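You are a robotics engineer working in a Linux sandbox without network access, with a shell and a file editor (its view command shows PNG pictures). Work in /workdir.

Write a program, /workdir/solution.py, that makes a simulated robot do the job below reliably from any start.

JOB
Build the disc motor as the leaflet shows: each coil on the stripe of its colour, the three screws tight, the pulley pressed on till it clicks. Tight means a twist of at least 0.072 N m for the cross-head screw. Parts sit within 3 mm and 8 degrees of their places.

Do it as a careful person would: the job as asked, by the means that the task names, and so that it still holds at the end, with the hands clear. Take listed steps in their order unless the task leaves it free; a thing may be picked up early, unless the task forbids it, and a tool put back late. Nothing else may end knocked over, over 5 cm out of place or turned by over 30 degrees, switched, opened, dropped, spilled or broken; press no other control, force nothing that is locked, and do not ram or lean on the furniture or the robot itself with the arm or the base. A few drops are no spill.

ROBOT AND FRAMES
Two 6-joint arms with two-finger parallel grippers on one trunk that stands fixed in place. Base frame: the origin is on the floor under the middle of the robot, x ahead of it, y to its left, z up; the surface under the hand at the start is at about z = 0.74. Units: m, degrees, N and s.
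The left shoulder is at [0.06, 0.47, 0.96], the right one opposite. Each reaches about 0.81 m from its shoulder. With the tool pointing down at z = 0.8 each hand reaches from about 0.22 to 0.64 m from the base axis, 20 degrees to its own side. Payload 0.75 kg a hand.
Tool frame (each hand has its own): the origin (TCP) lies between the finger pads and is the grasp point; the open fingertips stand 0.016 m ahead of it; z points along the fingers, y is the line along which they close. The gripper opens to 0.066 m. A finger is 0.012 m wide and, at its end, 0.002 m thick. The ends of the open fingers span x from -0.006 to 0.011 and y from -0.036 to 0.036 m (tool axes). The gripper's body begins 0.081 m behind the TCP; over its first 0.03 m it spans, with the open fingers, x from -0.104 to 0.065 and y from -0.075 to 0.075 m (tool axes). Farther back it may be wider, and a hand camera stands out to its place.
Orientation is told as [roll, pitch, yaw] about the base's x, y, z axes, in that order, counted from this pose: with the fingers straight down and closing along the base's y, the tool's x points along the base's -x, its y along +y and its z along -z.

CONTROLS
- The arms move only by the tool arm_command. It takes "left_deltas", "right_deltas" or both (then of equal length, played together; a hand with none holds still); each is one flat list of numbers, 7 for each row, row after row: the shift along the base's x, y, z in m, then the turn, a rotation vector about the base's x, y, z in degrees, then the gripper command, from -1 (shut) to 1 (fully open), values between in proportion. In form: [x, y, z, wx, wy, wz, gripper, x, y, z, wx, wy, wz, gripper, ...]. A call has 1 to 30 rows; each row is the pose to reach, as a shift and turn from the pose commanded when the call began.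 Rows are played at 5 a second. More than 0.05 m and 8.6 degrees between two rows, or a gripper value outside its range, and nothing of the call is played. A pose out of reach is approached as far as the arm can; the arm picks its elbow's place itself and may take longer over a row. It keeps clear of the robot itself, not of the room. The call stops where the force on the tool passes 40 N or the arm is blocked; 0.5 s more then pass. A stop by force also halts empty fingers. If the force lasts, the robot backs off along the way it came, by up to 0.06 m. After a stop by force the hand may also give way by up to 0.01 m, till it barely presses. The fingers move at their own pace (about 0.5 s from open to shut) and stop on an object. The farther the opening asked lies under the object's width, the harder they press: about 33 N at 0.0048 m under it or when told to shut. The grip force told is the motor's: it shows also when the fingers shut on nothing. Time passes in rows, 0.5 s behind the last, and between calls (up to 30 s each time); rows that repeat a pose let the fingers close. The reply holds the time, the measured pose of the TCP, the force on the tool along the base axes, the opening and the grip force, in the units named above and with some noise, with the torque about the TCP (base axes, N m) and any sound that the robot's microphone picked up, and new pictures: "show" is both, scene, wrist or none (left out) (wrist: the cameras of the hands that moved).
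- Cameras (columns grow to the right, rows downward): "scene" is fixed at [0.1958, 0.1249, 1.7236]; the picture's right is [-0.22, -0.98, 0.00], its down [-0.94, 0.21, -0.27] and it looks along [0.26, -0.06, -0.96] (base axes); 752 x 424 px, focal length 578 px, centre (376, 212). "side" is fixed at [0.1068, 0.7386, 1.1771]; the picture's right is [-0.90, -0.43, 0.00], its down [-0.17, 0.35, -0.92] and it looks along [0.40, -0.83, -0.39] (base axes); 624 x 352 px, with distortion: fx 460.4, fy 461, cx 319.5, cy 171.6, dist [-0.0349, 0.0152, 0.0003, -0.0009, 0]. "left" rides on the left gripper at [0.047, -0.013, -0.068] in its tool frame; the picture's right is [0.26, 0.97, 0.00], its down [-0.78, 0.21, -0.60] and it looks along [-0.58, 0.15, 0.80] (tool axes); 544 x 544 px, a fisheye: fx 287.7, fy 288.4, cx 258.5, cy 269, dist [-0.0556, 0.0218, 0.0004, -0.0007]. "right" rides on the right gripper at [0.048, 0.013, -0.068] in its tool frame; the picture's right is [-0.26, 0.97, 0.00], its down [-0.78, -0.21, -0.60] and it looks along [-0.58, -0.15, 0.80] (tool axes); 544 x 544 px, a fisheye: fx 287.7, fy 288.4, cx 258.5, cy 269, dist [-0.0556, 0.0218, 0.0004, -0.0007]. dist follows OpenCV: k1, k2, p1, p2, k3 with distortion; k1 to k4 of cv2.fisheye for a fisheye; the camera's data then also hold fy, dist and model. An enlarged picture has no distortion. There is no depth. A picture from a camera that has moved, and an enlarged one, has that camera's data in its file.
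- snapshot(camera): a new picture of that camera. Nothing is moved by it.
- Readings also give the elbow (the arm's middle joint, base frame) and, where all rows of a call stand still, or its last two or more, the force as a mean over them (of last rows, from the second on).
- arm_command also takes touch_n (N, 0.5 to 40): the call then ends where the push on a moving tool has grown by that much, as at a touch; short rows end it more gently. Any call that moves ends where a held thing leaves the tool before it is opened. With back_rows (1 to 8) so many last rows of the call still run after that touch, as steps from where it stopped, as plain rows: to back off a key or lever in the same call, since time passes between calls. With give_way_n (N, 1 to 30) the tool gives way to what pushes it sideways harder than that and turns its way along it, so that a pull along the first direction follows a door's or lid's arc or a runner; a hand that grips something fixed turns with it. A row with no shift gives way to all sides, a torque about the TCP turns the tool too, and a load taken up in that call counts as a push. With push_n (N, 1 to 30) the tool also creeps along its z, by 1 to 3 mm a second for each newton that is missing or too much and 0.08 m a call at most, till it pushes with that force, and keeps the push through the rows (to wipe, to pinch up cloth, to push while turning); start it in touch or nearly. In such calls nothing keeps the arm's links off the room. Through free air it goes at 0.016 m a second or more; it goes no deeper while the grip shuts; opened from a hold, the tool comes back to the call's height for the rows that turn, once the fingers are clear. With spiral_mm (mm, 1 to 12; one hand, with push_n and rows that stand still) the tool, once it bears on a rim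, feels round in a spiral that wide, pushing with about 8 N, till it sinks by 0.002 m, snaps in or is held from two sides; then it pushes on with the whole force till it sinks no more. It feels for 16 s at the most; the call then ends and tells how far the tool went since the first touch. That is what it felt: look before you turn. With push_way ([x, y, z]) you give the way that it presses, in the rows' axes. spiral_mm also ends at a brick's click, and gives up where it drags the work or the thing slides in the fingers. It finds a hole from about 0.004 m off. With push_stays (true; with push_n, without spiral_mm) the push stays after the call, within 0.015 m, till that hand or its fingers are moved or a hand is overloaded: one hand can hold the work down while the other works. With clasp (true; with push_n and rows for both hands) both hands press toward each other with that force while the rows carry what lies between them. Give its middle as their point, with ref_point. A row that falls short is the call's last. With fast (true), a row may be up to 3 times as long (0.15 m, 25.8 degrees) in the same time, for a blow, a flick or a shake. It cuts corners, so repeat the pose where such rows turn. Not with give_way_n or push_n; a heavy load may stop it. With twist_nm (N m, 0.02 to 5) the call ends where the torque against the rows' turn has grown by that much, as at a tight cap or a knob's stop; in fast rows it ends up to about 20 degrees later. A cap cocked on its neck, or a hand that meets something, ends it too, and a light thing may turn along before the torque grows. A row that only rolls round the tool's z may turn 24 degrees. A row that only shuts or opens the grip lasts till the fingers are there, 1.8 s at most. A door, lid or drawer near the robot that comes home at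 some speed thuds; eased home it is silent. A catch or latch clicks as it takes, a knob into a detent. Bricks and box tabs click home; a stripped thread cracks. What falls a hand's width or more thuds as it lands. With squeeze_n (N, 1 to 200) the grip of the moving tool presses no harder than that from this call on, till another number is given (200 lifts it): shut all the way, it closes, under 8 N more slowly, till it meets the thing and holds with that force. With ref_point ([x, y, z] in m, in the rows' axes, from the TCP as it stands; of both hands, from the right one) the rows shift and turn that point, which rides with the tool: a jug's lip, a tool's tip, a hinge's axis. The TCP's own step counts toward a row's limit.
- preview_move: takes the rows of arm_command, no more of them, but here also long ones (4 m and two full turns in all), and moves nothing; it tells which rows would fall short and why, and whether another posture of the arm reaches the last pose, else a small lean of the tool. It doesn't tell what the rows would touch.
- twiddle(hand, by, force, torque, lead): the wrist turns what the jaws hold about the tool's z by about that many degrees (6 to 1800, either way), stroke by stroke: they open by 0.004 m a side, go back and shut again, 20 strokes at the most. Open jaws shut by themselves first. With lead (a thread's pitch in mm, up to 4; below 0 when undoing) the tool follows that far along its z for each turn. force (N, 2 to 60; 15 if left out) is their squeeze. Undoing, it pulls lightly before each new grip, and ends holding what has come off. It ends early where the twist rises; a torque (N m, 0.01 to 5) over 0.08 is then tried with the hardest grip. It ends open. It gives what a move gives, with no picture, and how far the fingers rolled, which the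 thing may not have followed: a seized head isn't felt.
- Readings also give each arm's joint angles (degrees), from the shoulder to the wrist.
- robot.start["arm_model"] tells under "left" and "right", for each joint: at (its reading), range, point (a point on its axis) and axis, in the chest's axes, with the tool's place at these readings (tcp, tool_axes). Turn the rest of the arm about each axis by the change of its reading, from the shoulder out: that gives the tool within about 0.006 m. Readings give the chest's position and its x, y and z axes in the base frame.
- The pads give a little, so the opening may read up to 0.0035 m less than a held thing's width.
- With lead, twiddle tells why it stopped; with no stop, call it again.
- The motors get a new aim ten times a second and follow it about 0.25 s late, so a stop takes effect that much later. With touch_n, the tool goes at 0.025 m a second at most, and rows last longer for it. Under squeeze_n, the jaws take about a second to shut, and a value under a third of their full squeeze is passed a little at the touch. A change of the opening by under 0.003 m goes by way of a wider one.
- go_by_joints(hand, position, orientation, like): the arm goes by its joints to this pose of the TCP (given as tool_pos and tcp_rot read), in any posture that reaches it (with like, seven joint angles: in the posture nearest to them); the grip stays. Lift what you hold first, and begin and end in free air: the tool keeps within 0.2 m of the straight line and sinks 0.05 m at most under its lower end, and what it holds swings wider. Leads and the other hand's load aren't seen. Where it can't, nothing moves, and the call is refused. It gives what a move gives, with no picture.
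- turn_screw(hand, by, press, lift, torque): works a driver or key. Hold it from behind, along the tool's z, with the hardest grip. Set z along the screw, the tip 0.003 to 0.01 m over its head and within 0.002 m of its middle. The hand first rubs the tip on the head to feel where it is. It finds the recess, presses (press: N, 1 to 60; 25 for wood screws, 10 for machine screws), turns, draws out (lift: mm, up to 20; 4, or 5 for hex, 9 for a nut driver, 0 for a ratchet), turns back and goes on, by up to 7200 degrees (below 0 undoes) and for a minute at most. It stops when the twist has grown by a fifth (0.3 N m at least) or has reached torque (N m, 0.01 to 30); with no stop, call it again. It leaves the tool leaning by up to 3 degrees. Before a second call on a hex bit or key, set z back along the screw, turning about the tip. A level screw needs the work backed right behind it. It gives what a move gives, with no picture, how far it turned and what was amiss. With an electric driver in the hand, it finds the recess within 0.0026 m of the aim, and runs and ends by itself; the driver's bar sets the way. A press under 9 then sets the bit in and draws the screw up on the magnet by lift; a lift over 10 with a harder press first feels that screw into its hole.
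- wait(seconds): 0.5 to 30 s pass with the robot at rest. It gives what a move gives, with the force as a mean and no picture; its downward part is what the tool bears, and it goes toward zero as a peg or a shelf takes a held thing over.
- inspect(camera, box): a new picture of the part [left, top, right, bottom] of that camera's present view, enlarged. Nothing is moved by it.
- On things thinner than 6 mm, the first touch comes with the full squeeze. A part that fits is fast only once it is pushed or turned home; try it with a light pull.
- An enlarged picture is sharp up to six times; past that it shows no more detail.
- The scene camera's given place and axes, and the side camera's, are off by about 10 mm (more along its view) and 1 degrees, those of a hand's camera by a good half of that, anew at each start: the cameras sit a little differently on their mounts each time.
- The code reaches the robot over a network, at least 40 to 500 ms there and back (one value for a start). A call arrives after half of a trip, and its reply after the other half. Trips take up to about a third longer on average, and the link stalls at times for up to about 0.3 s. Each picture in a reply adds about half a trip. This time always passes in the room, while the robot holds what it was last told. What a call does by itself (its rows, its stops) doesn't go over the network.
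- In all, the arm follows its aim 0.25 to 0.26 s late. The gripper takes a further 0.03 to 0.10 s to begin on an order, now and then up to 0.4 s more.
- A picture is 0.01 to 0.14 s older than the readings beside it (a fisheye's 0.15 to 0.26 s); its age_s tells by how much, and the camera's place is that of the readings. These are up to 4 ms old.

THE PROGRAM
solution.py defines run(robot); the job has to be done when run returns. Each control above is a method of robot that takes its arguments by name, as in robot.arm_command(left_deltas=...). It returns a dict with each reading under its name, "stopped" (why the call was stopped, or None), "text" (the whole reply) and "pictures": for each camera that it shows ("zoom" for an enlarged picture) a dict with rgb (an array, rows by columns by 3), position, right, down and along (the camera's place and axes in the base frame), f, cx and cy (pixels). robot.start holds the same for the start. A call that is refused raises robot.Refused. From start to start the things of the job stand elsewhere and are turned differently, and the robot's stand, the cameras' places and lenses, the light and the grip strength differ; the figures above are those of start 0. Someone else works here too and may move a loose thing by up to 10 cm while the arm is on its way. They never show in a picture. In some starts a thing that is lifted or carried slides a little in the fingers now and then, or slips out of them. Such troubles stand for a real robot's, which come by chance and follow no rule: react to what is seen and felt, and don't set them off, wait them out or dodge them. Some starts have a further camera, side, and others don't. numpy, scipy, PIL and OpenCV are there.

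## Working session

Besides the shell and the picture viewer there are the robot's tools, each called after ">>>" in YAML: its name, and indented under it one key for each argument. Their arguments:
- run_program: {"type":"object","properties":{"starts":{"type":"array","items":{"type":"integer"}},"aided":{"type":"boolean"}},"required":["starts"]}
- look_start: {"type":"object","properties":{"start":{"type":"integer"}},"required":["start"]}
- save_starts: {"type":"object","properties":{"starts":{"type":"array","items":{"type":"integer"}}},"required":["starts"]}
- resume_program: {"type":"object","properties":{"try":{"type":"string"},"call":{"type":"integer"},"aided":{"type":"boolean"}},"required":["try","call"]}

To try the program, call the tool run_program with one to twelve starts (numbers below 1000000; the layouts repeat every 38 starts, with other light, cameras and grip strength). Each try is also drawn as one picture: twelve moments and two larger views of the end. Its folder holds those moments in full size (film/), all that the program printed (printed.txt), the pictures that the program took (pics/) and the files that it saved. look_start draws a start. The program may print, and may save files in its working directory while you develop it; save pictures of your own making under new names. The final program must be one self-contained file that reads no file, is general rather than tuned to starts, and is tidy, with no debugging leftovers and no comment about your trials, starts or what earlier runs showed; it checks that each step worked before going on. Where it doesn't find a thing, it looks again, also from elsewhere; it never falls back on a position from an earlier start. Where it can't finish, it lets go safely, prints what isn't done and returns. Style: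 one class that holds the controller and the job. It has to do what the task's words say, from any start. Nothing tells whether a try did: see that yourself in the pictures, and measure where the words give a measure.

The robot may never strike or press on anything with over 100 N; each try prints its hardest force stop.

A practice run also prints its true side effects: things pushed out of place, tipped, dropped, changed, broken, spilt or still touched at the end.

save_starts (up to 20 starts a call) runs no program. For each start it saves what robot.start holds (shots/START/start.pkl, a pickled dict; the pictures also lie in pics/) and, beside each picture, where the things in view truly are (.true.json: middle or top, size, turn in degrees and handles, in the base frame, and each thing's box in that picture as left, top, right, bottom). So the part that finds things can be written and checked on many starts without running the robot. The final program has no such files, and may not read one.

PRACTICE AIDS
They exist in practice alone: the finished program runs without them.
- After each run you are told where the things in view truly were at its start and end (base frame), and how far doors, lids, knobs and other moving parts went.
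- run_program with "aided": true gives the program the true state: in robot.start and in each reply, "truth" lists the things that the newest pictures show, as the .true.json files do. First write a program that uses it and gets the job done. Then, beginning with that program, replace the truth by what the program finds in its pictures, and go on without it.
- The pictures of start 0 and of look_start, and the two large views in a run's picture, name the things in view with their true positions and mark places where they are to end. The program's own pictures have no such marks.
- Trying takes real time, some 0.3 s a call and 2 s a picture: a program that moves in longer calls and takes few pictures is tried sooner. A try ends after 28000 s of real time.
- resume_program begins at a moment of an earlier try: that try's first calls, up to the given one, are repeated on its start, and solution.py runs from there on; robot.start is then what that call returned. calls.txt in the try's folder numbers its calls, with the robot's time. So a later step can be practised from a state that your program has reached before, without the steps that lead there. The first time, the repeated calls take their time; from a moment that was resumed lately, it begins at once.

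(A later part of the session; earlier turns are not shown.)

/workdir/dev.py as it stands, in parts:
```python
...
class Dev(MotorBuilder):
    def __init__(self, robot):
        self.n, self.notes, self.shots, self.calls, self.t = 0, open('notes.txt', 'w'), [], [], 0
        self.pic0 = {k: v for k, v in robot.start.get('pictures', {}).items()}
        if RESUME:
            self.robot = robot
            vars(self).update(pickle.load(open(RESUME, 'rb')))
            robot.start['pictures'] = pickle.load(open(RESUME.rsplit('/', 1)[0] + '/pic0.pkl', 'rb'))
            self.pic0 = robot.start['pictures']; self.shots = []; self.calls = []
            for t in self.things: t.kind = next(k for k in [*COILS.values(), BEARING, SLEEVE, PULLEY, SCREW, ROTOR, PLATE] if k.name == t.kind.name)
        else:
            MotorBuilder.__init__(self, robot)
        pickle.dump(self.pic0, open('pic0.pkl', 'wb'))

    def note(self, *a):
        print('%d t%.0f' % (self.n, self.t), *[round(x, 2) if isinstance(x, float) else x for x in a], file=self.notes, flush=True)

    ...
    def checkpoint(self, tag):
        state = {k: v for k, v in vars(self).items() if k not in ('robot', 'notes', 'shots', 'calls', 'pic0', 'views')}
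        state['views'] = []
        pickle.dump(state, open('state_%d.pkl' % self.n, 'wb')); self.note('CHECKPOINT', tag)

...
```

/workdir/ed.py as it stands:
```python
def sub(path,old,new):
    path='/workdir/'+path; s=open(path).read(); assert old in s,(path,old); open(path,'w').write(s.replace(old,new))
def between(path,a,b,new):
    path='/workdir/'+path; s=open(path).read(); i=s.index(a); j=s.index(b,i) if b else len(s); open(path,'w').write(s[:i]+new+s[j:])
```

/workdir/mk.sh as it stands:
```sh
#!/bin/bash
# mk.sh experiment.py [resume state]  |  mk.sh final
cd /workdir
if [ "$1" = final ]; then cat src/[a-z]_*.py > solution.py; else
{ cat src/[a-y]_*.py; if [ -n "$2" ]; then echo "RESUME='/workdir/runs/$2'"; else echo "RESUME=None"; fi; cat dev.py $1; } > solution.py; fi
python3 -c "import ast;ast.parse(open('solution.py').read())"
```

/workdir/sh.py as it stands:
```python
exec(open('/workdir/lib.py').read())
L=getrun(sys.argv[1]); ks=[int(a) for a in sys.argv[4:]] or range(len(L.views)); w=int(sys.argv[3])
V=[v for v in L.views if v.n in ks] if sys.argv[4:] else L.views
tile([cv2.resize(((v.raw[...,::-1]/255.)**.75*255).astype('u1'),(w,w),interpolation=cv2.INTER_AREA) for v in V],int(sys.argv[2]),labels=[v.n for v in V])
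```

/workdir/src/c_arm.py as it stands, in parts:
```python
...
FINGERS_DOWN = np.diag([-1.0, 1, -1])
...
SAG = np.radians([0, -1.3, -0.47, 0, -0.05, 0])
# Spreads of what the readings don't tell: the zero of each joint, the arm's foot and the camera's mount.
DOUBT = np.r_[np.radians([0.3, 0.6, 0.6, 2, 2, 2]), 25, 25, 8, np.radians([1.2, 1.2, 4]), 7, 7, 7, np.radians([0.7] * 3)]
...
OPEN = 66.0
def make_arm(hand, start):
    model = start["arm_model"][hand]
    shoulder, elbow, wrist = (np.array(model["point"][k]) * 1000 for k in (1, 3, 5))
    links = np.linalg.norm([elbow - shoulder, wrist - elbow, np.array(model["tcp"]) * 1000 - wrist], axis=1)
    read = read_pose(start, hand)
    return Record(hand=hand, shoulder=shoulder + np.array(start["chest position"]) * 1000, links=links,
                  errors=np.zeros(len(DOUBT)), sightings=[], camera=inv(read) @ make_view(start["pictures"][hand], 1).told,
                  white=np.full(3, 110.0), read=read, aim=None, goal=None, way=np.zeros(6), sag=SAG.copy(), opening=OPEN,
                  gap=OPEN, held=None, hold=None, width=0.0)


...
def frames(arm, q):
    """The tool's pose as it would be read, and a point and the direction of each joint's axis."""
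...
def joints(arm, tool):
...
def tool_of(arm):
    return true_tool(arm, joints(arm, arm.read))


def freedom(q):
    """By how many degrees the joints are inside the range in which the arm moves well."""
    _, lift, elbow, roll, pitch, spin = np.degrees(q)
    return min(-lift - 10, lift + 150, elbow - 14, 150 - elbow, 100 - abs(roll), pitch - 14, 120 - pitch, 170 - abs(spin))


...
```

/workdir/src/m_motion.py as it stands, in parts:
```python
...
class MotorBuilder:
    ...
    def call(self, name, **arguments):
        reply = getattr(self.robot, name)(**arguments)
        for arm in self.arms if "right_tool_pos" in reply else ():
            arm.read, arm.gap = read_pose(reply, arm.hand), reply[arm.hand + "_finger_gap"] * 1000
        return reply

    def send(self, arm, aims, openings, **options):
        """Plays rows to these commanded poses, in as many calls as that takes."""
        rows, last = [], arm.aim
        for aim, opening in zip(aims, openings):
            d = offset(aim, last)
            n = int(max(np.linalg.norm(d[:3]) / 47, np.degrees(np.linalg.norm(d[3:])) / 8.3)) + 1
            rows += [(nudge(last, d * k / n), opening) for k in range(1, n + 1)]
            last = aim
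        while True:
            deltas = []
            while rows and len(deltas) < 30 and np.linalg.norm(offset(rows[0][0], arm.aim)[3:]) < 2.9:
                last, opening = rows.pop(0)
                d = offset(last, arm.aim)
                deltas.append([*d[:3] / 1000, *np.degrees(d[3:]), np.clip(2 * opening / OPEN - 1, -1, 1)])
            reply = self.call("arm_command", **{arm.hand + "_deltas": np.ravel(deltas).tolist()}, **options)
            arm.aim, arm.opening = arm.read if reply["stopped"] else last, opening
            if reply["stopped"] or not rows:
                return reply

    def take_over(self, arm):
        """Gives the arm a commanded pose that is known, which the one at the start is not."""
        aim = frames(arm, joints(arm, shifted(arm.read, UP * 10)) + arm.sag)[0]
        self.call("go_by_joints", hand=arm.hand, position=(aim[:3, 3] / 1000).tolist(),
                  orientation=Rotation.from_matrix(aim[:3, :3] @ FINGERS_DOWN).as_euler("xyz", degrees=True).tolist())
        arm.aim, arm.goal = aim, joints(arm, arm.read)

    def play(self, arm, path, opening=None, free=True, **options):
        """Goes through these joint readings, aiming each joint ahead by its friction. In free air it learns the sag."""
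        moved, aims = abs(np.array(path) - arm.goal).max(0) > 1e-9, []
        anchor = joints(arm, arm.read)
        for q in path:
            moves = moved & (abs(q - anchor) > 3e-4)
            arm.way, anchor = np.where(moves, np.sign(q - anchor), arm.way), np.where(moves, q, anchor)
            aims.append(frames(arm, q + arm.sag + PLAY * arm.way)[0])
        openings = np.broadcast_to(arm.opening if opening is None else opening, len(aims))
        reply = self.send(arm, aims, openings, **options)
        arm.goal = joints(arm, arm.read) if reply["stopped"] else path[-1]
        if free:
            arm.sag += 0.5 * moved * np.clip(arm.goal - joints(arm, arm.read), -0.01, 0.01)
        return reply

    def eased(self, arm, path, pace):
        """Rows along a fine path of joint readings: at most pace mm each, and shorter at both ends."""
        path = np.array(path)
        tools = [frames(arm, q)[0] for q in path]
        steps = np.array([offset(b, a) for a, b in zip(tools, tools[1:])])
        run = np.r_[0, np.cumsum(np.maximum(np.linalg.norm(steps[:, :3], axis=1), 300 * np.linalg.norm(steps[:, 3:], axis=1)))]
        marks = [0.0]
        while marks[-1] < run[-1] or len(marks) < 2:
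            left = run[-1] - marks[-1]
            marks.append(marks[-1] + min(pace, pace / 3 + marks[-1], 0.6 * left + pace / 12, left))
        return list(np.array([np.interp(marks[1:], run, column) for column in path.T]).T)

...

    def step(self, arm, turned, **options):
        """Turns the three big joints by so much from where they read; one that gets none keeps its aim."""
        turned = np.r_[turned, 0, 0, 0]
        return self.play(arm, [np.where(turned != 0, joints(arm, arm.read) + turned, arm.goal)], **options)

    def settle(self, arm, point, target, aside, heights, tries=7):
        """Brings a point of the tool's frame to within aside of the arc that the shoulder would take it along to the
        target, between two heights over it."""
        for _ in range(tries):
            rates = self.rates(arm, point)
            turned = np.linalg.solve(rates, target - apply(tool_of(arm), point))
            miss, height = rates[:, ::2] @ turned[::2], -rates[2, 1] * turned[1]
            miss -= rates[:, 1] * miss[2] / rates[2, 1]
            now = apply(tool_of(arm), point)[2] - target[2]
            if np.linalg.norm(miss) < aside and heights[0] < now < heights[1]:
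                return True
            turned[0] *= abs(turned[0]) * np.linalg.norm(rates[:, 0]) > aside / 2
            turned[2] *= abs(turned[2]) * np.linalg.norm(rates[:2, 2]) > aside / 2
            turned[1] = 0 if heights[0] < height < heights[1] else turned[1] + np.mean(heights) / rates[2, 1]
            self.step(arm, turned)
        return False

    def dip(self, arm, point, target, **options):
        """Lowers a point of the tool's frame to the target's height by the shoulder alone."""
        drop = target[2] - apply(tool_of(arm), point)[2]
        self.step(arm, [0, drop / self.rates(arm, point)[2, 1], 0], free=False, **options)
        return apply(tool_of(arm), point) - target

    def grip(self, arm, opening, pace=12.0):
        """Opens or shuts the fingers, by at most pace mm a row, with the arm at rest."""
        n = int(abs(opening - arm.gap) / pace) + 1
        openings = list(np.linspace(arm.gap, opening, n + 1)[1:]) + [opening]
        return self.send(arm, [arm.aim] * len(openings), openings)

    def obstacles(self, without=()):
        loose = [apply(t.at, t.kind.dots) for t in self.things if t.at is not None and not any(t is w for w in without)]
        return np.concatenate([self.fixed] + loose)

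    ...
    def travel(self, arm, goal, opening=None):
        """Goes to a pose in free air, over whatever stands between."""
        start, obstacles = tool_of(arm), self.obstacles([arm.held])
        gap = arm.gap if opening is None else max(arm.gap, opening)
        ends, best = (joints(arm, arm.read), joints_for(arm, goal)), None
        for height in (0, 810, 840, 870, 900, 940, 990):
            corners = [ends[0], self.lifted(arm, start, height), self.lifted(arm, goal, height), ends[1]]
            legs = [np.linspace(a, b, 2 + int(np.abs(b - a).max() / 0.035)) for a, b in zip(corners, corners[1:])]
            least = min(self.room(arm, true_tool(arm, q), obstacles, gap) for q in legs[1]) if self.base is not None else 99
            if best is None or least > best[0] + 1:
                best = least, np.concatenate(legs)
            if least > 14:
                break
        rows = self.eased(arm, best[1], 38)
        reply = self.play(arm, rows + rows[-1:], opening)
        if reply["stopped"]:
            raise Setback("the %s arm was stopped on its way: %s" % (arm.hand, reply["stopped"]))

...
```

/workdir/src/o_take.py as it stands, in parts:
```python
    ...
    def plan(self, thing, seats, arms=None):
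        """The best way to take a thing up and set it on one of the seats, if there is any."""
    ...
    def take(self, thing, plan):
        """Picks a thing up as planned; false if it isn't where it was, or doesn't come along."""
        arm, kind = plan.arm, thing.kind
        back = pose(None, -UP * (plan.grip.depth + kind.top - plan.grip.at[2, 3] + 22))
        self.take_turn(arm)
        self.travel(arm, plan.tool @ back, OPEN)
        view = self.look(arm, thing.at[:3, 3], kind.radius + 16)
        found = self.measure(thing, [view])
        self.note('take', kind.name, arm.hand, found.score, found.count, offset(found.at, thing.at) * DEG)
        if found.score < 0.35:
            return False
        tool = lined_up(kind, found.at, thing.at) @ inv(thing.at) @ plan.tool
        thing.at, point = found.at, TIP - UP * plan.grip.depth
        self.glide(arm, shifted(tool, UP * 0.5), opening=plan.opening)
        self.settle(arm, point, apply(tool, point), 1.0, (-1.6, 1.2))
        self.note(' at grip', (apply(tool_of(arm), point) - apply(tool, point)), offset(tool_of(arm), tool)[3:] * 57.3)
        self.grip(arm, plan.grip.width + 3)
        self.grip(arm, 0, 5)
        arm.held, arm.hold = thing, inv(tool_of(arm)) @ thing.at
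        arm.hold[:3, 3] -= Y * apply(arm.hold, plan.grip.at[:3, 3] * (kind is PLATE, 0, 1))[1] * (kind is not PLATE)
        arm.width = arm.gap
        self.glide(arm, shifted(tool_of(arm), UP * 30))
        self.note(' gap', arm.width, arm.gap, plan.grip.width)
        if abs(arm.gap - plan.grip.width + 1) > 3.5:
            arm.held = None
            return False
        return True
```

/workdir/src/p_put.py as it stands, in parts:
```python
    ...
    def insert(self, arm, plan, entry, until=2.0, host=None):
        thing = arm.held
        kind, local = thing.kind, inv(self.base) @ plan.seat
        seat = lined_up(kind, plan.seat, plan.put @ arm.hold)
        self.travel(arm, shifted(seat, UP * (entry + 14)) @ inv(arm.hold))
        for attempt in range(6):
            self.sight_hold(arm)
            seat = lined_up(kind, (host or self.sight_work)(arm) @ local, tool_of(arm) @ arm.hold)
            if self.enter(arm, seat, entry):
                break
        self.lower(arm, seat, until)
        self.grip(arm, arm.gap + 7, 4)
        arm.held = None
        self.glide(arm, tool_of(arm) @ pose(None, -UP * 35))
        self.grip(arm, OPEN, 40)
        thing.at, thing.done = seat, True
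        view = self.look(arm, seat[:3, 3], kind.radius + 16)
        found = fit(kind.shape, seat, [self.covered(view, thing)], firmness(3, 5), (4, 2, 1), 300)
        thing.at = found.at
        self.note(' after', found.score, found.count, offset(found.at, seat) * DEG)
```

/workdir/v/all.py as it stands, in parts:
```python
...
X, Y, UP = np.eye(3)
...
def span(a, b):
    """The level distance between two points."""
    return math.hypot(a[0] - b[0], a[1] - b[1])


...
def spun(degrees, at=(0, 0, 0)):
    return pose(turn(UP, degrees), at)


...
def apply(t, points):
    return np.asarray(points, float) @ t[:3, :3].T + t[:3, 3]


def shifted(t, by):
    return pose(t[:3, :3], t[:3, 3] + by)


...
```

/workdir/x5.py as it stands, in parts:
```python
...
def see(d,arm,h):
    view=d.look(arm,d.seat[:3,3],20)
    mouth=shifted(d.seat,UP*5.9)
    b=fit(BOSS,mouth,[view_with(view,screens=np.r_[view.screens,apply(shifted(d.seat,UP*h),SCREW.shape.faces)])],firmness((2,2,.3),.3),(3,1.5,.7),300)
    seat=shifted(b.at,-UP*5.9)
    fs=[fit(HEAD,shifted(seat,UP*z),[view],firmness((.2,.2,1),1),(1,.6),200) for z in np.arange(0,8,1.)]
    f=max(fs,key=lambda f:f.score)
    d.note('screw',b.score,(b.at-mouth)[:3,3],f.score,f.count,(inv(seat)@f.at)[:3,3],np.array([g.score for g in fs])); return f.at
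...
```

>>> resume_program:
  try: "018_start0"
  call: 327

```text
start 0: the program ran to its end; ended at 511 s after 86 calls; force stops 0; side effects: motor screw is still touched; picture: runs/023_start0/film.png
truly, at the start (base frame, m): red coil middle [0.55, 0.313, 0.749], turned 163.0 degrees; yellow coil middle [0.492, 0.144, 0.758], turned -88.0 degrees; blue coil middle [0.392, -0.222, 0.758], turned -176.0 degrees; red coil middle [0.6, 0.035, 0.755], turned -7.0 degrees; yellow coil middle [0.599, -0.107, 0.755], turned 131.0 degrees; blue coil middle [0.311, 0.073, 0.758], turned 60.0 degrees; ball bearing middle [0.415, 0.045, 0.761], turned -90.0 degrees; ball bearing middle [0.355, 0.045, 0.761], turned -90.0 degrees; black magnet rotor middle [0.376, 0.202, 0.791], turned 127.0 degrees; brass spacer sleeve middle [0.506, 0.229, 0.749], turned -176.0 degrees; three-armed end plate middle [0.521, -0.26, 0.768], turned -90.0 degrees; cross-head screw middle [0.416, -0.325, 0.759], turned 27.0 degrees; cross-head screw middle [0.32, -0.211, 0.759], turned 21.0 degrees; cross-head screw middle [0.292, -0.244, 0.75], turned 2.0 degrees; orange pulley middle [0.507, 0.046, 0.757], turned -35.0 degrees; motor kit board middle [0.45, -0.07, 0.766], turned -90.0 degrees
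truly, at the end (base frame, m): red coil middle [0.55, 0.313, 0.749], turned 163.0 degrees; yellow coil middle [0.492, 0.144, 0.758], turned -88.0 degrees; blue coil middle [0.447, -0.089, 0.77], turned -60.0 degrees; red coil middle [0.601, 0.035, 0.754], turned -5.0 degrees; yellow coil middle [0.6, -0.107, 0.755], turned 131.0 degrees; blue coil middle [0.513, -0.051, 0.77], turned -60.0 degrees; ball bearing middle [0.355, 0.045, 0.761], turned -90.0 degrees; black magnet rotor middle [0.48, -0.07, 0.798], turned -120.0 degrees; brass spacer sleeve middle [0.506, 0.229, 0.749], turned -176.0 degrees; three-armed end plate middle [0.496, -0.071, 0.814], turned -90.0 degrees; cross-head screw middle [0.416, -0.325, 0.759], turned 27.0 degrees; cross-head screw middle [0.449, -0.126, 0.836], turned 18.0 degrees; cross-head screw middle [0.292, -0.244, 0.75], turned 2.0 degrees; orange pulley middle [0.507, 0.046, 0.757], turned -35.0 degrees; motor base middle [0.47, -0.07, 0.78], turned -90.0 degrees; motor kit board middle [0.45, -0.07, 0.766], turned -90.0 degrees
real 579 cpu 2
```

```bash
cd /workdir && cat runs/023_start0/notes.txt | cut -c1-250
```

```text
331 t373  hold 0.62 128 [-0.35 -0.5   0.34  3.39 -0.13 -0.52]
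331 t373 TRIAL 0 before [ 2.18 -0.81 -4.31]
334 t376  hold 0.68 128 [ 0.36  0.69 -1.07 -2.35 -1.79 -0.25]
339 t379  hold 0.7 129 [-0.52 -0.28  0.45  0.85 -1.96  0.14]
339 t379 TRIAL 1 before [ 2.59  3.55 -0.18]
340 t386   wiggle 6.8 [ 0.1  -0.94 -6.85] [-4.8 -3.1  3.2]
343 t388  hold 0.72 129 [ -1.57  -0.11  -1.85   0.18 -10.68   0.23]
348 t392  hold 0.64 128 [ 0.29  0.14 -0.1  -0.48  0.89 -0.55]
348 t392 TRIAL 2 before [-4.79 -0.06 -0.61]
349 t409   spiral 16.9 [-6.72 -1.38 -4.32] ["right joints allow a turn about the tool's z of: [160.0, -180.0]", 'the right tool went since the first touch: [-0.0018, -0.0013, -0.0037]']
352 t411  hold 0.69 92 [-0.02  0.23 -3.72 -1.59 -1.49 -0.5 ]
356 t414  hold 0.72 96 [ 0.01  0.02 -0.21 -0.16  0.14 -0.24]
356 t414 TRIAL 3 before [-1.24 -2.19 -0.35]
357 t421   wiggle 6.7 [-4.5  -4.74 -1.25] [-9.4 -6.6  7.9]
360 t423  hold 0.68 88 [ 0.71 -0.31 -0.4   2.51  4.92  0.51]
366 t428  hold 0.74 92 [ 0.39  0.07 -0.06 -0.43  1.07  0.13]
366 t428 TRIAL 4 before [ 0.23 -3.31 -0.5 ]
367 t444 STOP/SOUND arm_command stopped in row 3 (right hand): it sank and bears again, or is held from two sides; the commanded pose is now the measured one []
367 t444   spiral 15.9 [-1.05  0.11 -3.24] ['the right tool went since the first touch: [-0.0017, 0.003, -0.0029]', 'stopped in row 3 (right hand): it sank and bears again, or is held from two sides; the commanded pose is now the measured one']
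370 t446  hold 0.73 93 [-0.32 -0.02 -0.18  0.11 -1.16  0.02]
375 t449  hold 0.74 91 [-0.01 -0.1   0.15  0.31 -0.28  0.41]
375 t449 TRIAL 5 before [ 1.73  1.67 -0.51]
376 t456   wiggle 6.7 [ 0.38  0.18 -3.02] [3.7 4.8 8.7]
379 t458  hold 0.72 92 [ 0.41  0.3  -0.63 -0.98  1.98 -0.02]
383 t461  hold 0.71 92 [ 0.18 -0.07  0.21  0.03 -0.62  0.1 ]
383 t461 TRIAL 6 before [0.51 2.73 0.12]
384 t469 STOP/SOUND arm_command stopped in row 3 (right hand): it sank and bears again, or is held from two sides; the commanded pose is now the measured one []
384 t469   spiral 7.8 [-1.07 -0.17 -2.66] ['the right tool went since the first touch: [-0.0014, -0.0026, -0.0027]', 'stopped in row 3 (right hand): it sank and bears again, or is held from two sides; the commanded pose is now the measured one']
387 t471  hold 0.69 90 [ 0.24  0.18 -0.46 -0.56  0.96 -0.35]
391 t474  hold 0.73 92 [-0.7  -0.36  0.74  1.32 -2.4   0.2 ]
391 t474 TRIAL 7 before [-0.72  1.84 -0.23]
392 t480   wiggle 6.8 [-1.73  1.93 -0.53] [ 4.6  7.  11.1]
395 t482  hold 0.72 92 [-0.09 -0.06 -0.15  0.01  0.7   0.01]
401 t487  hold 0.73 91 [ 0.29  0.13 -0.18 -0.4   1.24  0.05]
401 t487 TRIAL 8 before [-1.56 -2.56 -0.11]
402 t504   spiral 17.0 [ 0.84 -2.06 -2.73] ["right joints allow a turn about the tool's z of: [160.0, -180.0]", 'the right tool went since the first touch: [0.0019, 0.0006, -0.0026]']
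405 t505  hold 0.68 91 [-0.37 -0.04  0.21  0.   -1.25  0.05]
410 t509  hold 0.75 89 [ 0.06 -0.   -0.    0.08  0.04 -0.56]
410 t509 TRIAL 9 before [ 1.63 -1.35 -2.32]
413 t511  hold 0.74 90 [-0.03  0.   -0.01 -0.09 -0.03  0.16]
```

```bash
cd /workdir && cp -r src old/src_ctx3 && python3 - <<'E'
exec(open('ed.py').read())
between('src/c_arm.py','PLAY = ','# Spreads of what','')
sub('src/c_arm.py',"aim=None, goal=None, way=np.zeros(6), sag=SAG.copy(), opening=OPEN,","aim=None, sag=np.zeros(6), opening=OPEN,")
sub('src/c_arm.py','def freedom(q):','''def aim_for(arm, q, way=0.0):
    """The pose to command for joint readings q: against gravity, and against friction in joints that move some way."""
    reach = span(frames(arm, q)[0][:3, 3], arm.shoulder)
    sag, friction = (0, -0.0023 * reach, -0.48, 0, 0, 0), (0.08, 0.2 + 0.0013 * reach, 0.42, 0.18, 0.26, 0.15)
    return frames(arm, q + arm.sag + np.radians(sag) + np.radians(friction) * way)[0]


def freedom(q):''')
between('src/m_motion.py','    def take_over','    def eased','''    def take_over(self, arm):
        """Gives the arm a commanded pose that is known, which the one at the start is not."""
        arm.aim = aim_for(arm, joints(arm, shifted(arm.read, UP * 10)))
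        self.call("go_by_joints", hand=arm.hand, position=(arm.aim[:3, 3] / 1000).tolist(),
                  orientation=Rotation.from_matrix(arm.aim[:3, :3] @ FINGERS_DOWN).as_euler("xyz", degrees=True).tolist())

    def play(self, arm, path, opening=None, free=True, urge=1.0, **options):
        """Goes through these joint readings, each joint aimed ahead by its friction, and then lets the joints rest so
        that they don't creep on. In free air it learns the sag."""
        start = anchor = joints(arm, arm.read)
        way, aims = np.zeros(6), []
        for q in path:
            moves = abs(q - anchor) > 2e-4
            way, anchor = np.where(moves, np.sign(q - anchor), way), np.where(moves, q, anchor)
            aims.append(aim_for(arm, q, way * urge))
        aims += [aims[-1], aim_for(arm, path[-1])]
        reply = self.send(arm, aims, [arm.opening if opening is None else opening] * len(aims), **options)
        if free and not reply["stopped"]:
            behind = np.clip(path[-1] - joints(arm, arm.read), -0.008, 0.008) * (abs(path[-1] - start) > 0.012)
            arm.sag = np.clip(0.9 * arm.sag + 0.25 * behind, -0.008, 0.008)
        return reply

''')
between('src/m_motion.py','    def step(','    def obstacles','''    def step(self, arm, turned, **options):
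        """Turns the three big joints by so much from where they read."""
        return self.play(arm, [joints(arm, arm.read) + np.r_[turned, 0, 0, 0]], **options)

    def settle(self, arm, point, target, aside, heights, tries=6):
        """Brings a point of the tool's frame to within aside of the arc that the shoulder would take it along to the
        target, between two heights over it. A joint that sticks is urged harder."""
        urge = np.ones(6)
        for k in range(tries + 1):
            rates, now, before = self.rates(arm, point), apply(tool_of(arm), point), joints(arm, arm.read)[:3]
            turned = np.linalg.solve(rates, target - now)
            slide = rates[:2] - np.outer(rates[:2, 1], rates[2]) / rates[2, 1]
            misses, height = np.linalg.norm(slide, axis=0) * abs(turned), now[2] + rates[2, 2] * turned[2] - target[2]
            good = np.linalg.norm(misses) < aside * (1 + 0.08 * k) and heights[0] < now[2] - target[2] < heights[1]
            if good or k == tries:
                return good
            turned[1] = 0 if heights[0] < height < heights[1] else turned[1] + np.mean(heights) / rates[2, 1]
            turned[::2] *= misses[::2] > aside / 2
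            self.step(arm, turned, urge=urge)
            share = (joints(arm, arm.read)[:3] - before) * turned / np.maximum(turned ** 2, 1e-12)
            self.note('     settle', rates @ turned, misses, share, urge[:3])
            urge[:3] = np.where((turned != 0) & (share < 0.35), urge[:3] + (0.9, 0.15, 0.3), 1)

    def dip(self, arm, point, target, **options):
        """Lowers a point of the tool's frame to the target's height by the shoulder alone."""
        drop = target[2] - apply(tool_of(arm), point)[2]
        self.step(arm, [0, drop / self.rates(arm, point)[2, 1], 0], free=False, **options)
        return apply(tool_of(arm), point) - target

    def grip(self, arm, *openings, **options):
        """Takes the fingers through these openings, with the arm at rest."""
        return self.send(arm, [arm.aim] * len(openings), openings, **options)

''')
sub('src/m_motion.py',"reply = self.play(arm, rows + rows[-1:], opening)","reply = self.play(arm, rows, opening)")
sub('src/m_motion.py',"        rows = self.eased(arm, best[1], 38)\n        reply = self.play(arm, rows, opening)","        reply = self.play(arm, self.eased(arm, best[1], 38), opening)")
sub('src/o_take.py',"        self.grip(arm, plan.grip.width + 3)\n        self.grip(arm, 0, 5)\n","        self.grip(arm, plan.grip.width + 3, 0)\n")
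sub('src/p_put.py',"self.grip(arm, arm.gap + 7, 4)","self.grip(arm, arm.gap + 3.5, arm.gap + 7)")
sub('src/p_put.py',"self.grip(arm, OPEN, 40)","self.grip(arm, OPEN)")
sub('dev.py',"            for t in self.things: t.kind","            for a in self.arms:\n                if hasattr(a, 'way'): a.sag = np.zeros(6); del a.way\n            for t in self.things: t.kind")
E
cat > x6.py <<'E'
exec(open('/workdir/x5.py').read().split('def experiment')[0])
def roll(d,arm,to,opening,hold=0,**k):
    by=to-np.degrees(joints(arm,arm.aim)[5])
    n=int(abs(by)/23.5)+1; z=arm.aim[:3,2]
    rows=[[0,0,0,*(z*by*min(1,i/n)),2*opening/OPEN-1] for i in range(1,n+1+hold)]
    r=d.call('arm_command',**{arm.hand+'_deltas':np.ravel(rows).tolist()},**k)
    arm.aim=arm.read if r['stopped'] else arm.aim@spun(by); arm.opening=opening
    q=joints(arm,arm.read)
    d.note('roll',int(by),'gap',arm.gap,'F',r[arm.hand+'_finger_force'],'tq',float(np.array(r[arm.hand+'_wrist_torque'])@z),'lag',np.degrees(joints(arm,arm.aim)-q),apply(tool_of(arm),d.point)-d.head,np.array(r[arm.hand+'_wrist_force']),r['stopped'])
    return r
def experiment(d):
    arm=d.arms[0]
    d.point=UP*16; d.head=apply(d.seat,UP*6.9)+(1.2,-.5,1.3)
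    d.step(arm,np.zeros(3))
    roll(d,arm,-150,17)
    for k in range(9):
        d.settle(arm,d.point,d.head,1.3,(-.8,.8),3)
        d.grip(arm,0,squeeze_n=14)
        roll(d,arm,150,0)
        d.grip(arm,17)
        roll(d,arm,-150,17)
        see(d,arm,2)
        d.checkpoint('stroke')
E
./mk.sh x6.py 020_start0/state_337.pkl
```

```text
(no output)
```

>>> resume_program:
  try: "020_start0"
  call: 337

```text
start 0: the program ran to its end; ended at 490 s after 56 calls; force stops 0; side effects: none; picture: runs/024_start0/film.png
truly, at the start (base frame, m): red coil middle [0.55, 0.313, 0.749], turned 163.0 degrees; yellow coil middle [0.492, 0.144, 0.758], turned -88.0 degrees; blue coil middle [0.392, -0.222, 0.758], turned -176.0 degrees; red coil middle [0.6, 0.035, 0.755], turned -7.0 degrees; yellow coil middle [0.599, -0.107, 0.755], turned 131.0 degrees; blue coil middle [0.311, 0.073, 0.758], turned 60.0 degrees; ball bearing middle [0.415, 0.045, 0.761], turned -90.0 degrees; ball bearing middle [0.355, 0.045, 0.761], turned -90.0 degrees; black magnet rotor middle [0.376, 0.202, 0.791], turned 127.0 degrees; brass spacer sleeve middle [0.506, 0.229, 0.749], turned -176.0 degrees; three-armed end plate middle [0.521, -0.26, 0.768], turned -90.0 degrees; cross-head screw middle [0.416, -0.325, 0.759], turned 27.0 degrees; cross-head screw middle [0.32, -0.211, 0.759], turned 21.0 degrees; cross-head screw middle [0.292, -0.244, 0.75], turned 2.0 degrees; orange pulley middle [0.507, 0.046, 0.757], turned -35.0 degrees; motor kit board middle [0.45, -0.07, 0.766], turned -90.0 degrees
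truly, at the end (base frame, m): red coil middle [0.55, 0.313, 0.749], turned 163.0 degrees; yellow coil middle [0.492, 0.144, 0.758], turned -88.0 degrees; blue coil middle [0.446, -0.09, 0.77], turned -60.0 degrees; red coil middle [0.601, 0.034, 0.754], turned -4.0 degrees; yellow coil middle [0.599, -0.107, 0.755], turned 132.0 degrees; blue coil middle [0.513, -0.052, 0.77], turned -60.0 degrees; ball bearing middle [0.355, 0.045, 0.761], turned -90.0 degrees; black magnet rotor middle [0.479, -0.071, 0.798], turned -120.0 degrees; brass spacer sleeve middle [0.506, 0.229, 0.749], turned -176.0 degrees; three-armed end plate middle [0.496, -0.071, 0.814], turned -90.0 degrees; cross-head screw middle [0.416, -0.325, 0.759], turned 27.0 degrees; cross-head screw middle [0.447, -0.126, 0.809], turned -59.0 degrees; cross-head screw middle [0.292, -0.244, 0.75], turned 2.0 degrees; orange pulley middle [0.507, 0.046, 0.757], turned -35.0 degrees; motor base middle [0.47, -0.071, 0.78], turned -90.0 degrees; motor kit board middle [0.45, -0.07, 0.766], turned -90.0 degrees
real 259 cpu 1
```

```bash
cd /workdir && cat runs/024_start0/notes.txt | grep -v CHECK| cut -c1-190; python3 sh.py 024_start0 9 180
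```

```text
339 t400 roll -162 gap 16.5 F 0.1 tq -0.0 lag [ 0.01 -1.18 -0.53 -0.06  0.05 -0.36] [-0.23  0.75  1.66] [ 2.3  1.8 -1. ] None
340 t401      settle [ 0.09 -0.87 -1.81] [0.73 0.   0.14] [0.3  1.22 0.  ] [1. 1. 1.]
342 t406 roll 299 gap 8.3 F 12.0 tq -0.02 lag [-0.03 -1.16 -0.47  0.02 -0.15  0.36] [-0.61 -0.2   0.29] [-8.1 -7.2 -0.8] None
344 t410 roll -299 gap 17.2 F 0.1 tq 0.02 lag [-0.02 -1.18 -0.34 -0.07 -0.27 -0.38] [-0.52  0.11  0.69] [-3.1 -2.9 -2.2] None
345 t410 screw 0.4 [ 1.34 -1.44  1.49] 0.67 138 [-1.02 -0.27  2.74] [0.12 0.1  0.2  0.23 0.67 0.66 0.57 0.23]
347 t414 roll 300 gap 8.2 F 20.3 tq 0.03 lag [-0.12 -1.19 -0.42  0.12 -0.12  0.32] [-0.65  0.39  0.19] [2.9 2.  0.5] None
349 t418 roll -300 gap 17.0 F 0.0 tq -0.01 lag [-0.08 -1.13 -0.4   0.04 -0.09 -0.48] [-0.25  0.52  0.87] [-3.8 -3.7 -0.2] None
350 t418 screw 0.4 [ 1.57 -1.28  1.84] 0.67 139 [-1.01 -0.31  2.04] [0.08 0.2  0.24 0.67 0.66 0.46 0.28 0.17]
351 t420      settle [-0.21 -0.18 -0.97] [0.56 0.   0.09] [-0.    2.06  0.  ] [1. 1. 1.]
353 t424 roll 299 gap 8.1 F 13.1 tq 0.05 lag [-0.16 -1.23 -0.36  0.12  0.05  0.09] [-0.48  1.61  0.19] [ 4.1  3.5 -3.9] None
355 t428 roll -300 gap 17.2 F 0.0 tq 0.0 lag [-0.09 -1.2  -0.39 -0.06 -0.07 -0.25] [-0.96  1.33  0.28] [-0.5 -0.1 -1.7] None
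356 t428 screw 0.13 [0.58 0.21 0.07] 0.2 138 [-0.13  0.13  5.62] [0.1  0.11 0.2  0.19 0.14 0.14 0.2  0.17]
357 t430      settle [ 1.08 -1.23 -0.01] [1.63 0.   0.08] [ 0.18 -0.    0.  ] [1. 1. 1.]
359 t434 roll 299 gap 8.1 F 13.2 tq 0.06 lag [-0.15 -1.14 -0.6   0.08  0.13  0.33] [-0.64  0.82  0.18] [ 0.1  0.6 -0.4] None
361 t438 roll -300 gap 17.3 F 0.0 tq -0.01 lag [-0.08 -1.14 -0.43  0.06 -0.02 -0.48] [0.05 0.71 1.08] [5.4 3.8 0.2] None
362 t438 screw 0.39 [ 1.66 -1.53  1.6 ] 0.62 138 [-0.81 -0.63  0.6 ] [0.24 0.25 0.62 0.62 0.48 0.19 0.2  0.16]
363 t440      settle [-0.18 -0.15 -0.85] [0.51 0.   0.21] [0.   0.35 0.  ] [1. 1. 1.]
365 t444 roll 299 gap 7.8 F 24.4 tq 0.01 lag [-0.12 -1.19 -0.47  0.01  0.04  0.48] [-0.62  1.52  0.38] [-2.7 -2.1 -0.2] None
367 t448 roll -300 gap 17.0 F 0.2 tq 0.03 lag [ 0.01 -1.15 -0.4  -0.06 -0.13 -0.45] [-0.08  0.71  1.08] [-6.1 -5.3 -1.6] None
368 t448 screw 0.41 [ 1.34 -1.29  1.66] 0.58 138 [-0.67 -0.61  0.07] [0.26 0.58 0.56 0.56 0.21 0.21 0.21 0.14]
369 t450      settle [-0.21 -0.17 -0.97] [0.59 0.   0.1 ] [-0.    0.73 -0.  ] [1. 1. 1.]
371 t454 roll 299 gap 8.3 F 14.4 tq -0.02 lag [-0.1  -1.18 -0.53  0.13  0.1   0.29] [-0.44  0.99  0.1 ] [6.5 5.5 0.2] None
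373 t458 roll -300 gap 17.3 F 0.0 tq -0.01 lag [-0.08 -1.15 -0.43  0.1   0.18 -0.26] [0.3  1.51 0.77] [ 7.7  7.2 -1.4] None
374 t458 screw 0.39 [ 1.91 -0.73  0.92] 0.53 138 [-0.52 -0.43 -0.5 ] [0.52 0.53 0.53 0.2  0.21 0.21 0.19 0.11]
375 t460      settle [-0.37 -1.57 -1.1 ] [0.96 0.   1.01] [0.27 0.   0.44] [1. 1. 1.]
377 t464 roll 299 gap 8.5 F 13.1 tq -0.03 lag [-0.17 -1.2  -0.37  0.06  0.06  0.43] [-0.29  1.5   0.18] [-1.5 -1.1 -1.2] None
379 t468 roll -300 gap 17.5 F 0.0 tq 0.07 lag [-0.14 -1.19 -0.34  0.05 -0.05 -0.62] [-0.31  1.19  0.39] [-3.  -1.7 -0.9] None
380 t468 screw 0.39 [ 1.72 -1.61  1.6 ] 0.62 138 [-0.62 -0.42 -1.14] [0.62 0.62 0.6  0.21 0.17 0.16 0.15 0.1 ]
382 t473 STOP/SOUND arm_command stopped in row 13 (right hand): the held thing left the tool; the commanded pose is now the measured one []
382 t473 roll 300 gap 0.0 F 22.5 tq 0.07 lag [0. 0. 0. 0. 0. 0.] [-1.64  7.17  1.53] [-0.8 -1.   0.2] stopped in row 13 (right hand): the held thing left the tool; the commanded pose is now 
384 t477 roll -297 gap 17.2 F 0.4 tq 0.04 lag [-0.65 -0.55  1.48  1.22 -1.74 -1.28] [-2.18  8.81  3.73] [6.4 6.3 3.3] None
385 t477 screw 0.25 [ 1.11 -1.78  1.04] 0.63 54 [-0.01 -0.44  0.09] [0.63 0.63 0.59 0.21 0.23 0.18 0.13 0.14]
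386 t479      settle [ 2.2  -8.79 -3.64] [8.03 0.   3.24] [ 0.45  0.   -0.85] [1. 1. 1.]
387 t480      settle [-1.37 -1.17 -6.66] [0.08 0.   0.04] [ 0.    0.05 -0.  ] [1.  1.  1.3]
388 t481      settle [ -5.63   0.25 -13.13] [3.86 0.   0.71] [ 1.65  0.69 -5.24] [1.   1.15 1.  ]
390 t486 roll 297 gap 0.0 F 15.3 tq 0.04 lag [ 0.2  -1.07  0.44 -0.32 -0.33  0.88] [3.58 0.89 4.12] [12.8 13.  -1.7] None
392 t490 roll -300 gap 17.0 F 0.2 tq -0.02 lag [-0.22 -1.76  1.64  1.23 -1.47 -0.69] [5.57 0.2  4.15] [13.  11.3 -3.1] None
393 t490 screw 0.45 [ 0.58 -2.35  0.93] 0.63 138 [-0.79 -0.68 -1.66] [0.63 0.63 0.26 0.24 0.15 0.13 0.12 0.11]
```

View /workdir/v/a.png

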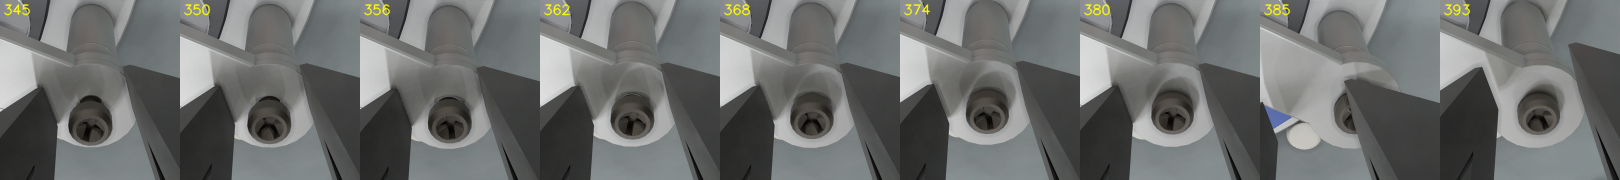

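```bash
cd /workdir && python3 - <<'E'
exec(open('ed.py').read())
sub('src/m_motion.py','''            arm.aim, arm.opening = arm.read if reply["stopped"] else last, opening
''','''            arm.aim, arm.opening = last, opening
            if reply["stopped"]:
                self.take_over(arm)
''')
sub('src/m_motion.py','''which the one at the start is not."""
        arm.aim = aim_for(arm, joints(arm, shifted(arm.read, UP * 10)))''','''which that at the start or after a stop is not."""
        arm.aim = aim_for(arm, joints(arm, arm.read))''')
E
cat > x6.py <<'E'
exec(open('/workdir/x5.py').read().split('def experiment')[0])
def roll(d,arm,by,opening,hold=0,pace=23.5,**k):
    n=int(abs(by)/pace)+1; z=arm.aim[:3,2]
    rows=[[0,0,0,*(z*by*min(1,i/n)),2*opening/OPEN-1] for i in range(1,n+1+hold)]
    r=d.call('arm_command',**{arm.hand+'_deltas':np.ravel(rows).tolist()},**k)
    arm.aim=arm.aim@spun(by); arm.opening=opening
    q=joints(arm,arm.read)
    d.note('roll',int(by),'q6',np.degrees(q[5]),'gap',arm.gap,'F',r[arm.hand+'_finger_force'],'tq',float(np.array(r[arm.hand+'_wrist_torque'])@z),'lag',np.degrees(joints(arm,arm.aim)-q)[3:],apply(tool_of(arm),d.point)-d.head,np.array(r[arm.hand+'_wrist_force']),[k for k in r if 'mean' in k])
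    if r['stopped']: d.take_over(arm)
    return r
def experiment(d):
    arm=d.arms[0]
    d.head=d.head-UP*1.2
    d.settle(arm,d.point,d.head,1.3,(-.8,.5),3)
    d.grip(arm,0,squeeze_n=14)
    roll(d,arm,300,0,twist_nm=.1)
    for sq in (14,20,27,200):
        d.grip(arm,17)
        roll(d,arm,-20-np.degrees(joints(arm,arm.aim)[5]),17)
        d.settle(arm,d.point,d.head,1.0,(-.8,.5),3)
        see(d,arm,0)
        d.grip(arm,0,squeeze_n=sq)
        for k in range(5): roll(d,arm,(2,2,4,8,8)[k],0,hold=1)
    d.grip(arm,17)
    roll(d,arm,-20-np.degrees(joints(arm,arm.aim)[5]),17)
    see(d,arm,0)
    d.checkpoint('tight')
E
./mk.sh x6.py 024_start0/state_380.pkl
```

```text
(no output)
```

>>> resume_program:
  try: "024_start0"
  call: 380

```text
start 0: the program ran to its end; ended at 529 s after 56 calls; force stops 0; side effects: none; picture: runs/025_start0/film.png
truly, at the start (base frame, m): red coil middle [0.55, 0.313, 0.749], turned 163.0 degrees; yellow coil middle [0.492, 0.144, 0.758], turned -88.0 degrees; blue coil middle [0.392, -0.222, 0.758], turned -176.0 degrees; red coil middle [0.6, 0.035, 0.755], turned -7.0 degrees; yellow coil middle [0.599, -0.107, 0.755], turned 131.0 degrees; blue coil middle [0.311, 0.073, 0.758], turned 60.0 degrees; ball bearing middle [0.415, 0.045, 0.761], turned -90.0 degrees; ball bearing middle [0.355, 0.045, 0.761], turned -90.0 degrees; black magnet rotor middle [0.376, 0.202, 0.791], turned 127.0 degrees; brass spacer sleeve middle [0.506, 0.229, 0.749], turned -176.0 degrees; three-armed end plate middle [0.521, -0.26, 0.768], turned -90.0 degrees; cross-head screw middle [0.416, -0.325, 0.759], turned 27.0 degrees; cross-head screw middle [0.32, -0.211, 0.759], turned 21.0 degrees; cross-head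 screw middle [0.292, -0.244, 0.75], turned 2.0 degrees; orange pulley middle [0.507, 0.046, 0.757], turned -35.0 degrees; motor kit board middle [0.45, -0.07, 0.766], turned -90.0 degrees
truly, at the end (base frame, m): red coil middle [0.55, 0.313, 0.749], turned 163.0 degrees; yellow coil middle [0.492, 0.144, 0.758], turned -88.0 degrees; blue coil middle [0.447, -0.089, 0.77], turned -60.0 degrees; red coil middle [0.601, 0.034, 0.754], turned -4.0 degrees; yellow coil middle [0.6, -0.107, 0.755], turned 132.0 degrees; blue coil middle [0.513, -0.051, 0.77], turned -60.0 degrees; ball bearing middle [0.355, 0.045, 0.761], turned -90.0 degrees; black magnet rotor middle [0.48, -0.07, 0.798], turned -120.0 degrees; brass spacer sleeve middle [0.506, 0.229, 0.749], turned -176.0 degrees; three-armed end plate middle [0.496, -0.071, 0.814], turned -90.0 degrees; cross-head screw middle [0.448, -0.126, 0.809], turned -73.0 degrees; cross-head screw middle [0.292, -0.244, 0.75], turned 2.0 degrees; orange pulley middle [0.507, 0.046, 0.757], turned -35.0 degrees; motor base middle [0.47, -0.07, 0.78], turned -90.0 degrees; motor kit board middle [0.45, -0.07, 0.766], turned -90.0 degrees; stubby screwdriver middle [0.365, -0.309, 0.797], turned -84.0 degrees
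real 189 cpu 1
```

```bash
cd /workdir && cat runs/025_start0/notes.txt | grep -v CHECK| cut -c1-170; python3 sh.py 025_start0 5 320
```

```text
381 t470      settle [ 0.38 -1.14 -1.63] [1.11 0.   0.1 ] [ 0.23  0.34 -0.  ] [1. 1. 1.]
382 t471      settle [ 0.14 -0.83 -1.54] [0.73 0.   0.17] [-0.31 -0.05  0.  ] [1.9  1.15 1.  ]
383 t472      settle [-0.41 -0.34 -1.86] [0.41 0.   0.  ] [-0.    0.61  0.  ] [2.8 1.3 1. ]
385 t478 roll 300 q6 150.81 gap 6.3 F 18.5 tq 0.11 lag [0.08 0.67 0.  ] [-0.73  4.85  1.97] [-0.8  0.7 -0.1] []
387 t481 roll -170 q6 -19.68 gap 16.7 F 0.0 tq 0.06 lag [-0.01 -0.02 -0.32] [0.93 2.66 3.88] [3.  3.7 0.6] []
388 t482      settle [-0.96 -2.69 -4.03] [1.43 0.   1.37] [-0.08  0.56  0.86] [1. 1. 1.]
389 t483      settle [ 0.51 -1.25 -1.55] [1.28 0.   0.15] [-0.08  0.18  0.  ] [1.9 1.  1. ]
390 t484      settle [ 0.22 -0.96 -1.64] [0.87 0.   0.22] [0.01 0.04 0.  ] [2.8  1.15 1.  ]
391 t484 screw 0.16 [-1.63 -0.69 -0.47] 0.31 139 [ 0.09 -0.15  5.31] [0.09 0.18 0.2  0.26 0.28 0.3  0.31 0.27]
393 t487 roll 2 q6 -18.11 gap 8.6 F 12.1 tq -0.06 lag [ 0.01 -0.29  0.55] [-1.1   0.7   1.58] [0.6 1.4 0.8] []
394 t488 roll 2 q6 -15.89 gap 8.6 F 12.3 tq -0.01 lag [ 0.03 -0.11  0.33] [-0.97  0.83  1.57] [2.4 2.8 0.9] []
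395 t489 roll 4 q6 -11.57 gap 7.5 F 23.7 tq 0.02 lag [-0.06 -0.15  0.01] [-0.89  0.84  1.86] [-8.8 -6.9 -0.3] []
396 t490 roll 8 q6 -3.99 gap 7.5 F 23.7 tq 0.02 lag [ 0.06 -0.24  0.43] [-0.66  0.91  2.07] [-9.7 -8.3  0.4] []
397 t491 roll 8 q6 3.71 gap 7.5 F 23.3 tq -0.09 lag [-0.05 -0.26  0.72] [-0.59  0.93  2.16] [ 0.  -0.4  0.7] []
399 t493 roll -24 q6 -19.51 gap 17.2 F 0.0 tq 0.05 lag [ 0.14 -0.28 -0.49] [-0.05  0.38  2.47] [-0.2  0.1  1.2] []
400 t494      settle [-0.68 -0.57 -3.14] [0.33 0.   0.48] [ 0.    0.28 -0.  ] [1. 1. 1.]
401 t496      settle [ 0.21  0.19 -1.33] [0.4  0.   0.66] [-0.    0.09  0.71] [1.   1.15 1.  ]
402 t497      settle [ 0.56  0.5  -1.65] [0.34 0.   1.22] [0.   0.73 1.35] [1.  1.3 1. ]
403 t497 screw 0.37 [-0.41 -0.93  1.21] 0.48 139 [-0.09  0.65 -1.37] [0.48 0.26 0.26 0.24 0.22 0.12 0.07 0.07]
405 t499 roll 2 q6 -17.95 gap 7.9 F 23.5 tq -0.01 lag [0.11 0.07 0.35] [-0.23  1.03  1.1 ] [-0.4  0.3 -0.9] []
406 t500 roll 2 q6 -16.0 gap 7.9 F 23.3 tq 0.0 lag [-0.08  0.15  0.4 ] [-0.27  1.08  1.18] [-6.2 -4.5 -0.1] []
407 t501 roll 4 q6 -12.56 gap 7.8 F 22.5 tq -0.1 lag [-0.16 -0.11  0.96] [-0.54  0.76  1.2 ] [-1.4 -0.5 -0.4] []
408 t502 roll 8 q6 -4.41 gap 7.8 F 23.3 tq -0.09 lag [-0.08  0.    0.81] [-0.3   0.86  1.19] [-1.  -0.7  1.1] []
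409 t503 roll 8 q6 3.85 gap 7.7 F 22.7 tq -0.09 lag [-0.1   0.01  0.55] [-0.21  0.66  1.19] [-1.3 -0.5 -0.9] []
411 t505 roll -24 q6 -19.63 gap 16.9 F 0.1 tq -0.01 lag [ 0.1  -0.09 -0.37] [-0.08  0.3   1.41] [-3.8 -2.7 -1. ] []
412 t506      settle [-0.4  -0.34 -1.84] [0.28 0.   0.26] [0.  0.2 0. ] [1. 1. 1.]
413 t507      settle [-0.3  -0.25 -1.37] [0.22 0.   0.1 ] [-0.   -0.07  0.  ] [1.   1.15 1.  ]
414 t509      settle [ 0.24  0.22 -1.39] [0.16 0.   0.72] [-0.    1.36  3.91] [1.  1.3 1. ]
415 t509 screw 0.35 [-0.18 -1.31  1.15] 0.48 139 [-0.08  0.68 -1.39] [0.48 0.28 0.25 0.23 0.2  0.15 0.1  0.08]
417 t511 roll 2 q6 -18.54 gap 8.2 F 26.0 tq -0.1 lag [-0.08 -0.3   0.91] [0.06 1.63 1.24] [5.7 6.5 1.6] []
418 t512 roll 2 q6 -16.14 gap 8.2 F 26.0 tq -0.06 lag [-0.06 -0.15  0.51] [0.28 1.75 1.23] [9.1 9.6 3.7] []
419 t513 roll 4 q6 -11.99 gap 7.7 F 25.3 tq -0.08 lag [ 0.03 -0.11  0.35] [0.41 1.64 1.23] [10.5  8.4  2.8] []
420 t514 roll 8 q6 -4.25 gap 7.7 F 25.4 tq -0.04 lag [-0.02 -0.14  0.62] [0.7  1.54 1.53] [ 5.7  4.9 -0.9] []
421 t515 roll 8 q6 3.67 gap 7.7 F 25.4 tq -0.08 lag [ 0.05 -0.21  0.7 ] [0.8  1.32 1.54] [8.4 7.7 0.8] []
423 t517 roll -24 q6 -19.84 gap 16.8 F 0.1 tq -0.01 lag [ 0.06 -0.07 -0.16] [0.9  1.02 1.13] [ 2.6  2.6 -0.3] []
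424 t518      settle [-1.02 -0.88 -1.12] [0.19 0.   1.03] [ 0.   -0.    1.63] [1. 1. 1.]
425 t520      settle [-0.22 -0.19 -1.01] [0.18 0.   0.32] [-0.    0.76 -0.  ] [1. 1. 1.]
426 t521      settle [-0.19 -0.16 -0.86] [0.23 0.   0.39] [-0.   -0.03 -0.  ] [1. 1. 1.]
427 t521 screw 0.19 [-0.37 -1.5   0.21] 0.44 139 [0.08 0.87 0.09] [0.16 0.3  0.44 0.24 0.3  0.3  0.2  0.18]
429 t523 roll 2 q6 -18.18 gap 7.7 F 32.7 tq -0.1 lag [ 0.03 -0.1   0.44] [-0.36  1.53  1.94] [4.5 3.4 1.3] []
430 t524 roll 2 q6 -16.13 gap 7.7 F 33.1 tq -0.02 lag [-0.02 -0.13  0.39] [-0.38  1.44  2.04] [-1.4 -0.9  3.3] []
431 t525 roll 4 q6 -12.17 gap 7.6 F 33.0 tq -0.07 lag [ 0.06 -0.15  0.44] [-0.16  1.52  2.14] [4.8 4.6 0.7] []
432 t526 roll 8 q6 -4.42 gap 7.6 F 33.2 tq -0.1 lag [-0.1  -0.01  0.68] [0.02 1.48 2.22] [-2.3 -2.4 -0.4] []
433 t527 roll 8 q6 3.34 gap 7.5 F 32.8 tq -0.19 lag [-0.13 -0.09  0.92] [0.1  1.37 2.22] [-1.8 -1.9 -0.4] []
435 t529 roll -24 q6 -19.68 gap 17.3 F 0.0 tq -0.0 lag [ 0.   -0.21 -0.32] [0.89 0.52 2.33] [-3.  -2.7 -1.2] []
436 t529 screw 0.36 [ 0.08 -0.98  1.22] 0.5 139 [-0.03  0.78 -1.58] [0.5  0.28 0.25 0.24 0.2  0.18 0.09 0.08]
```

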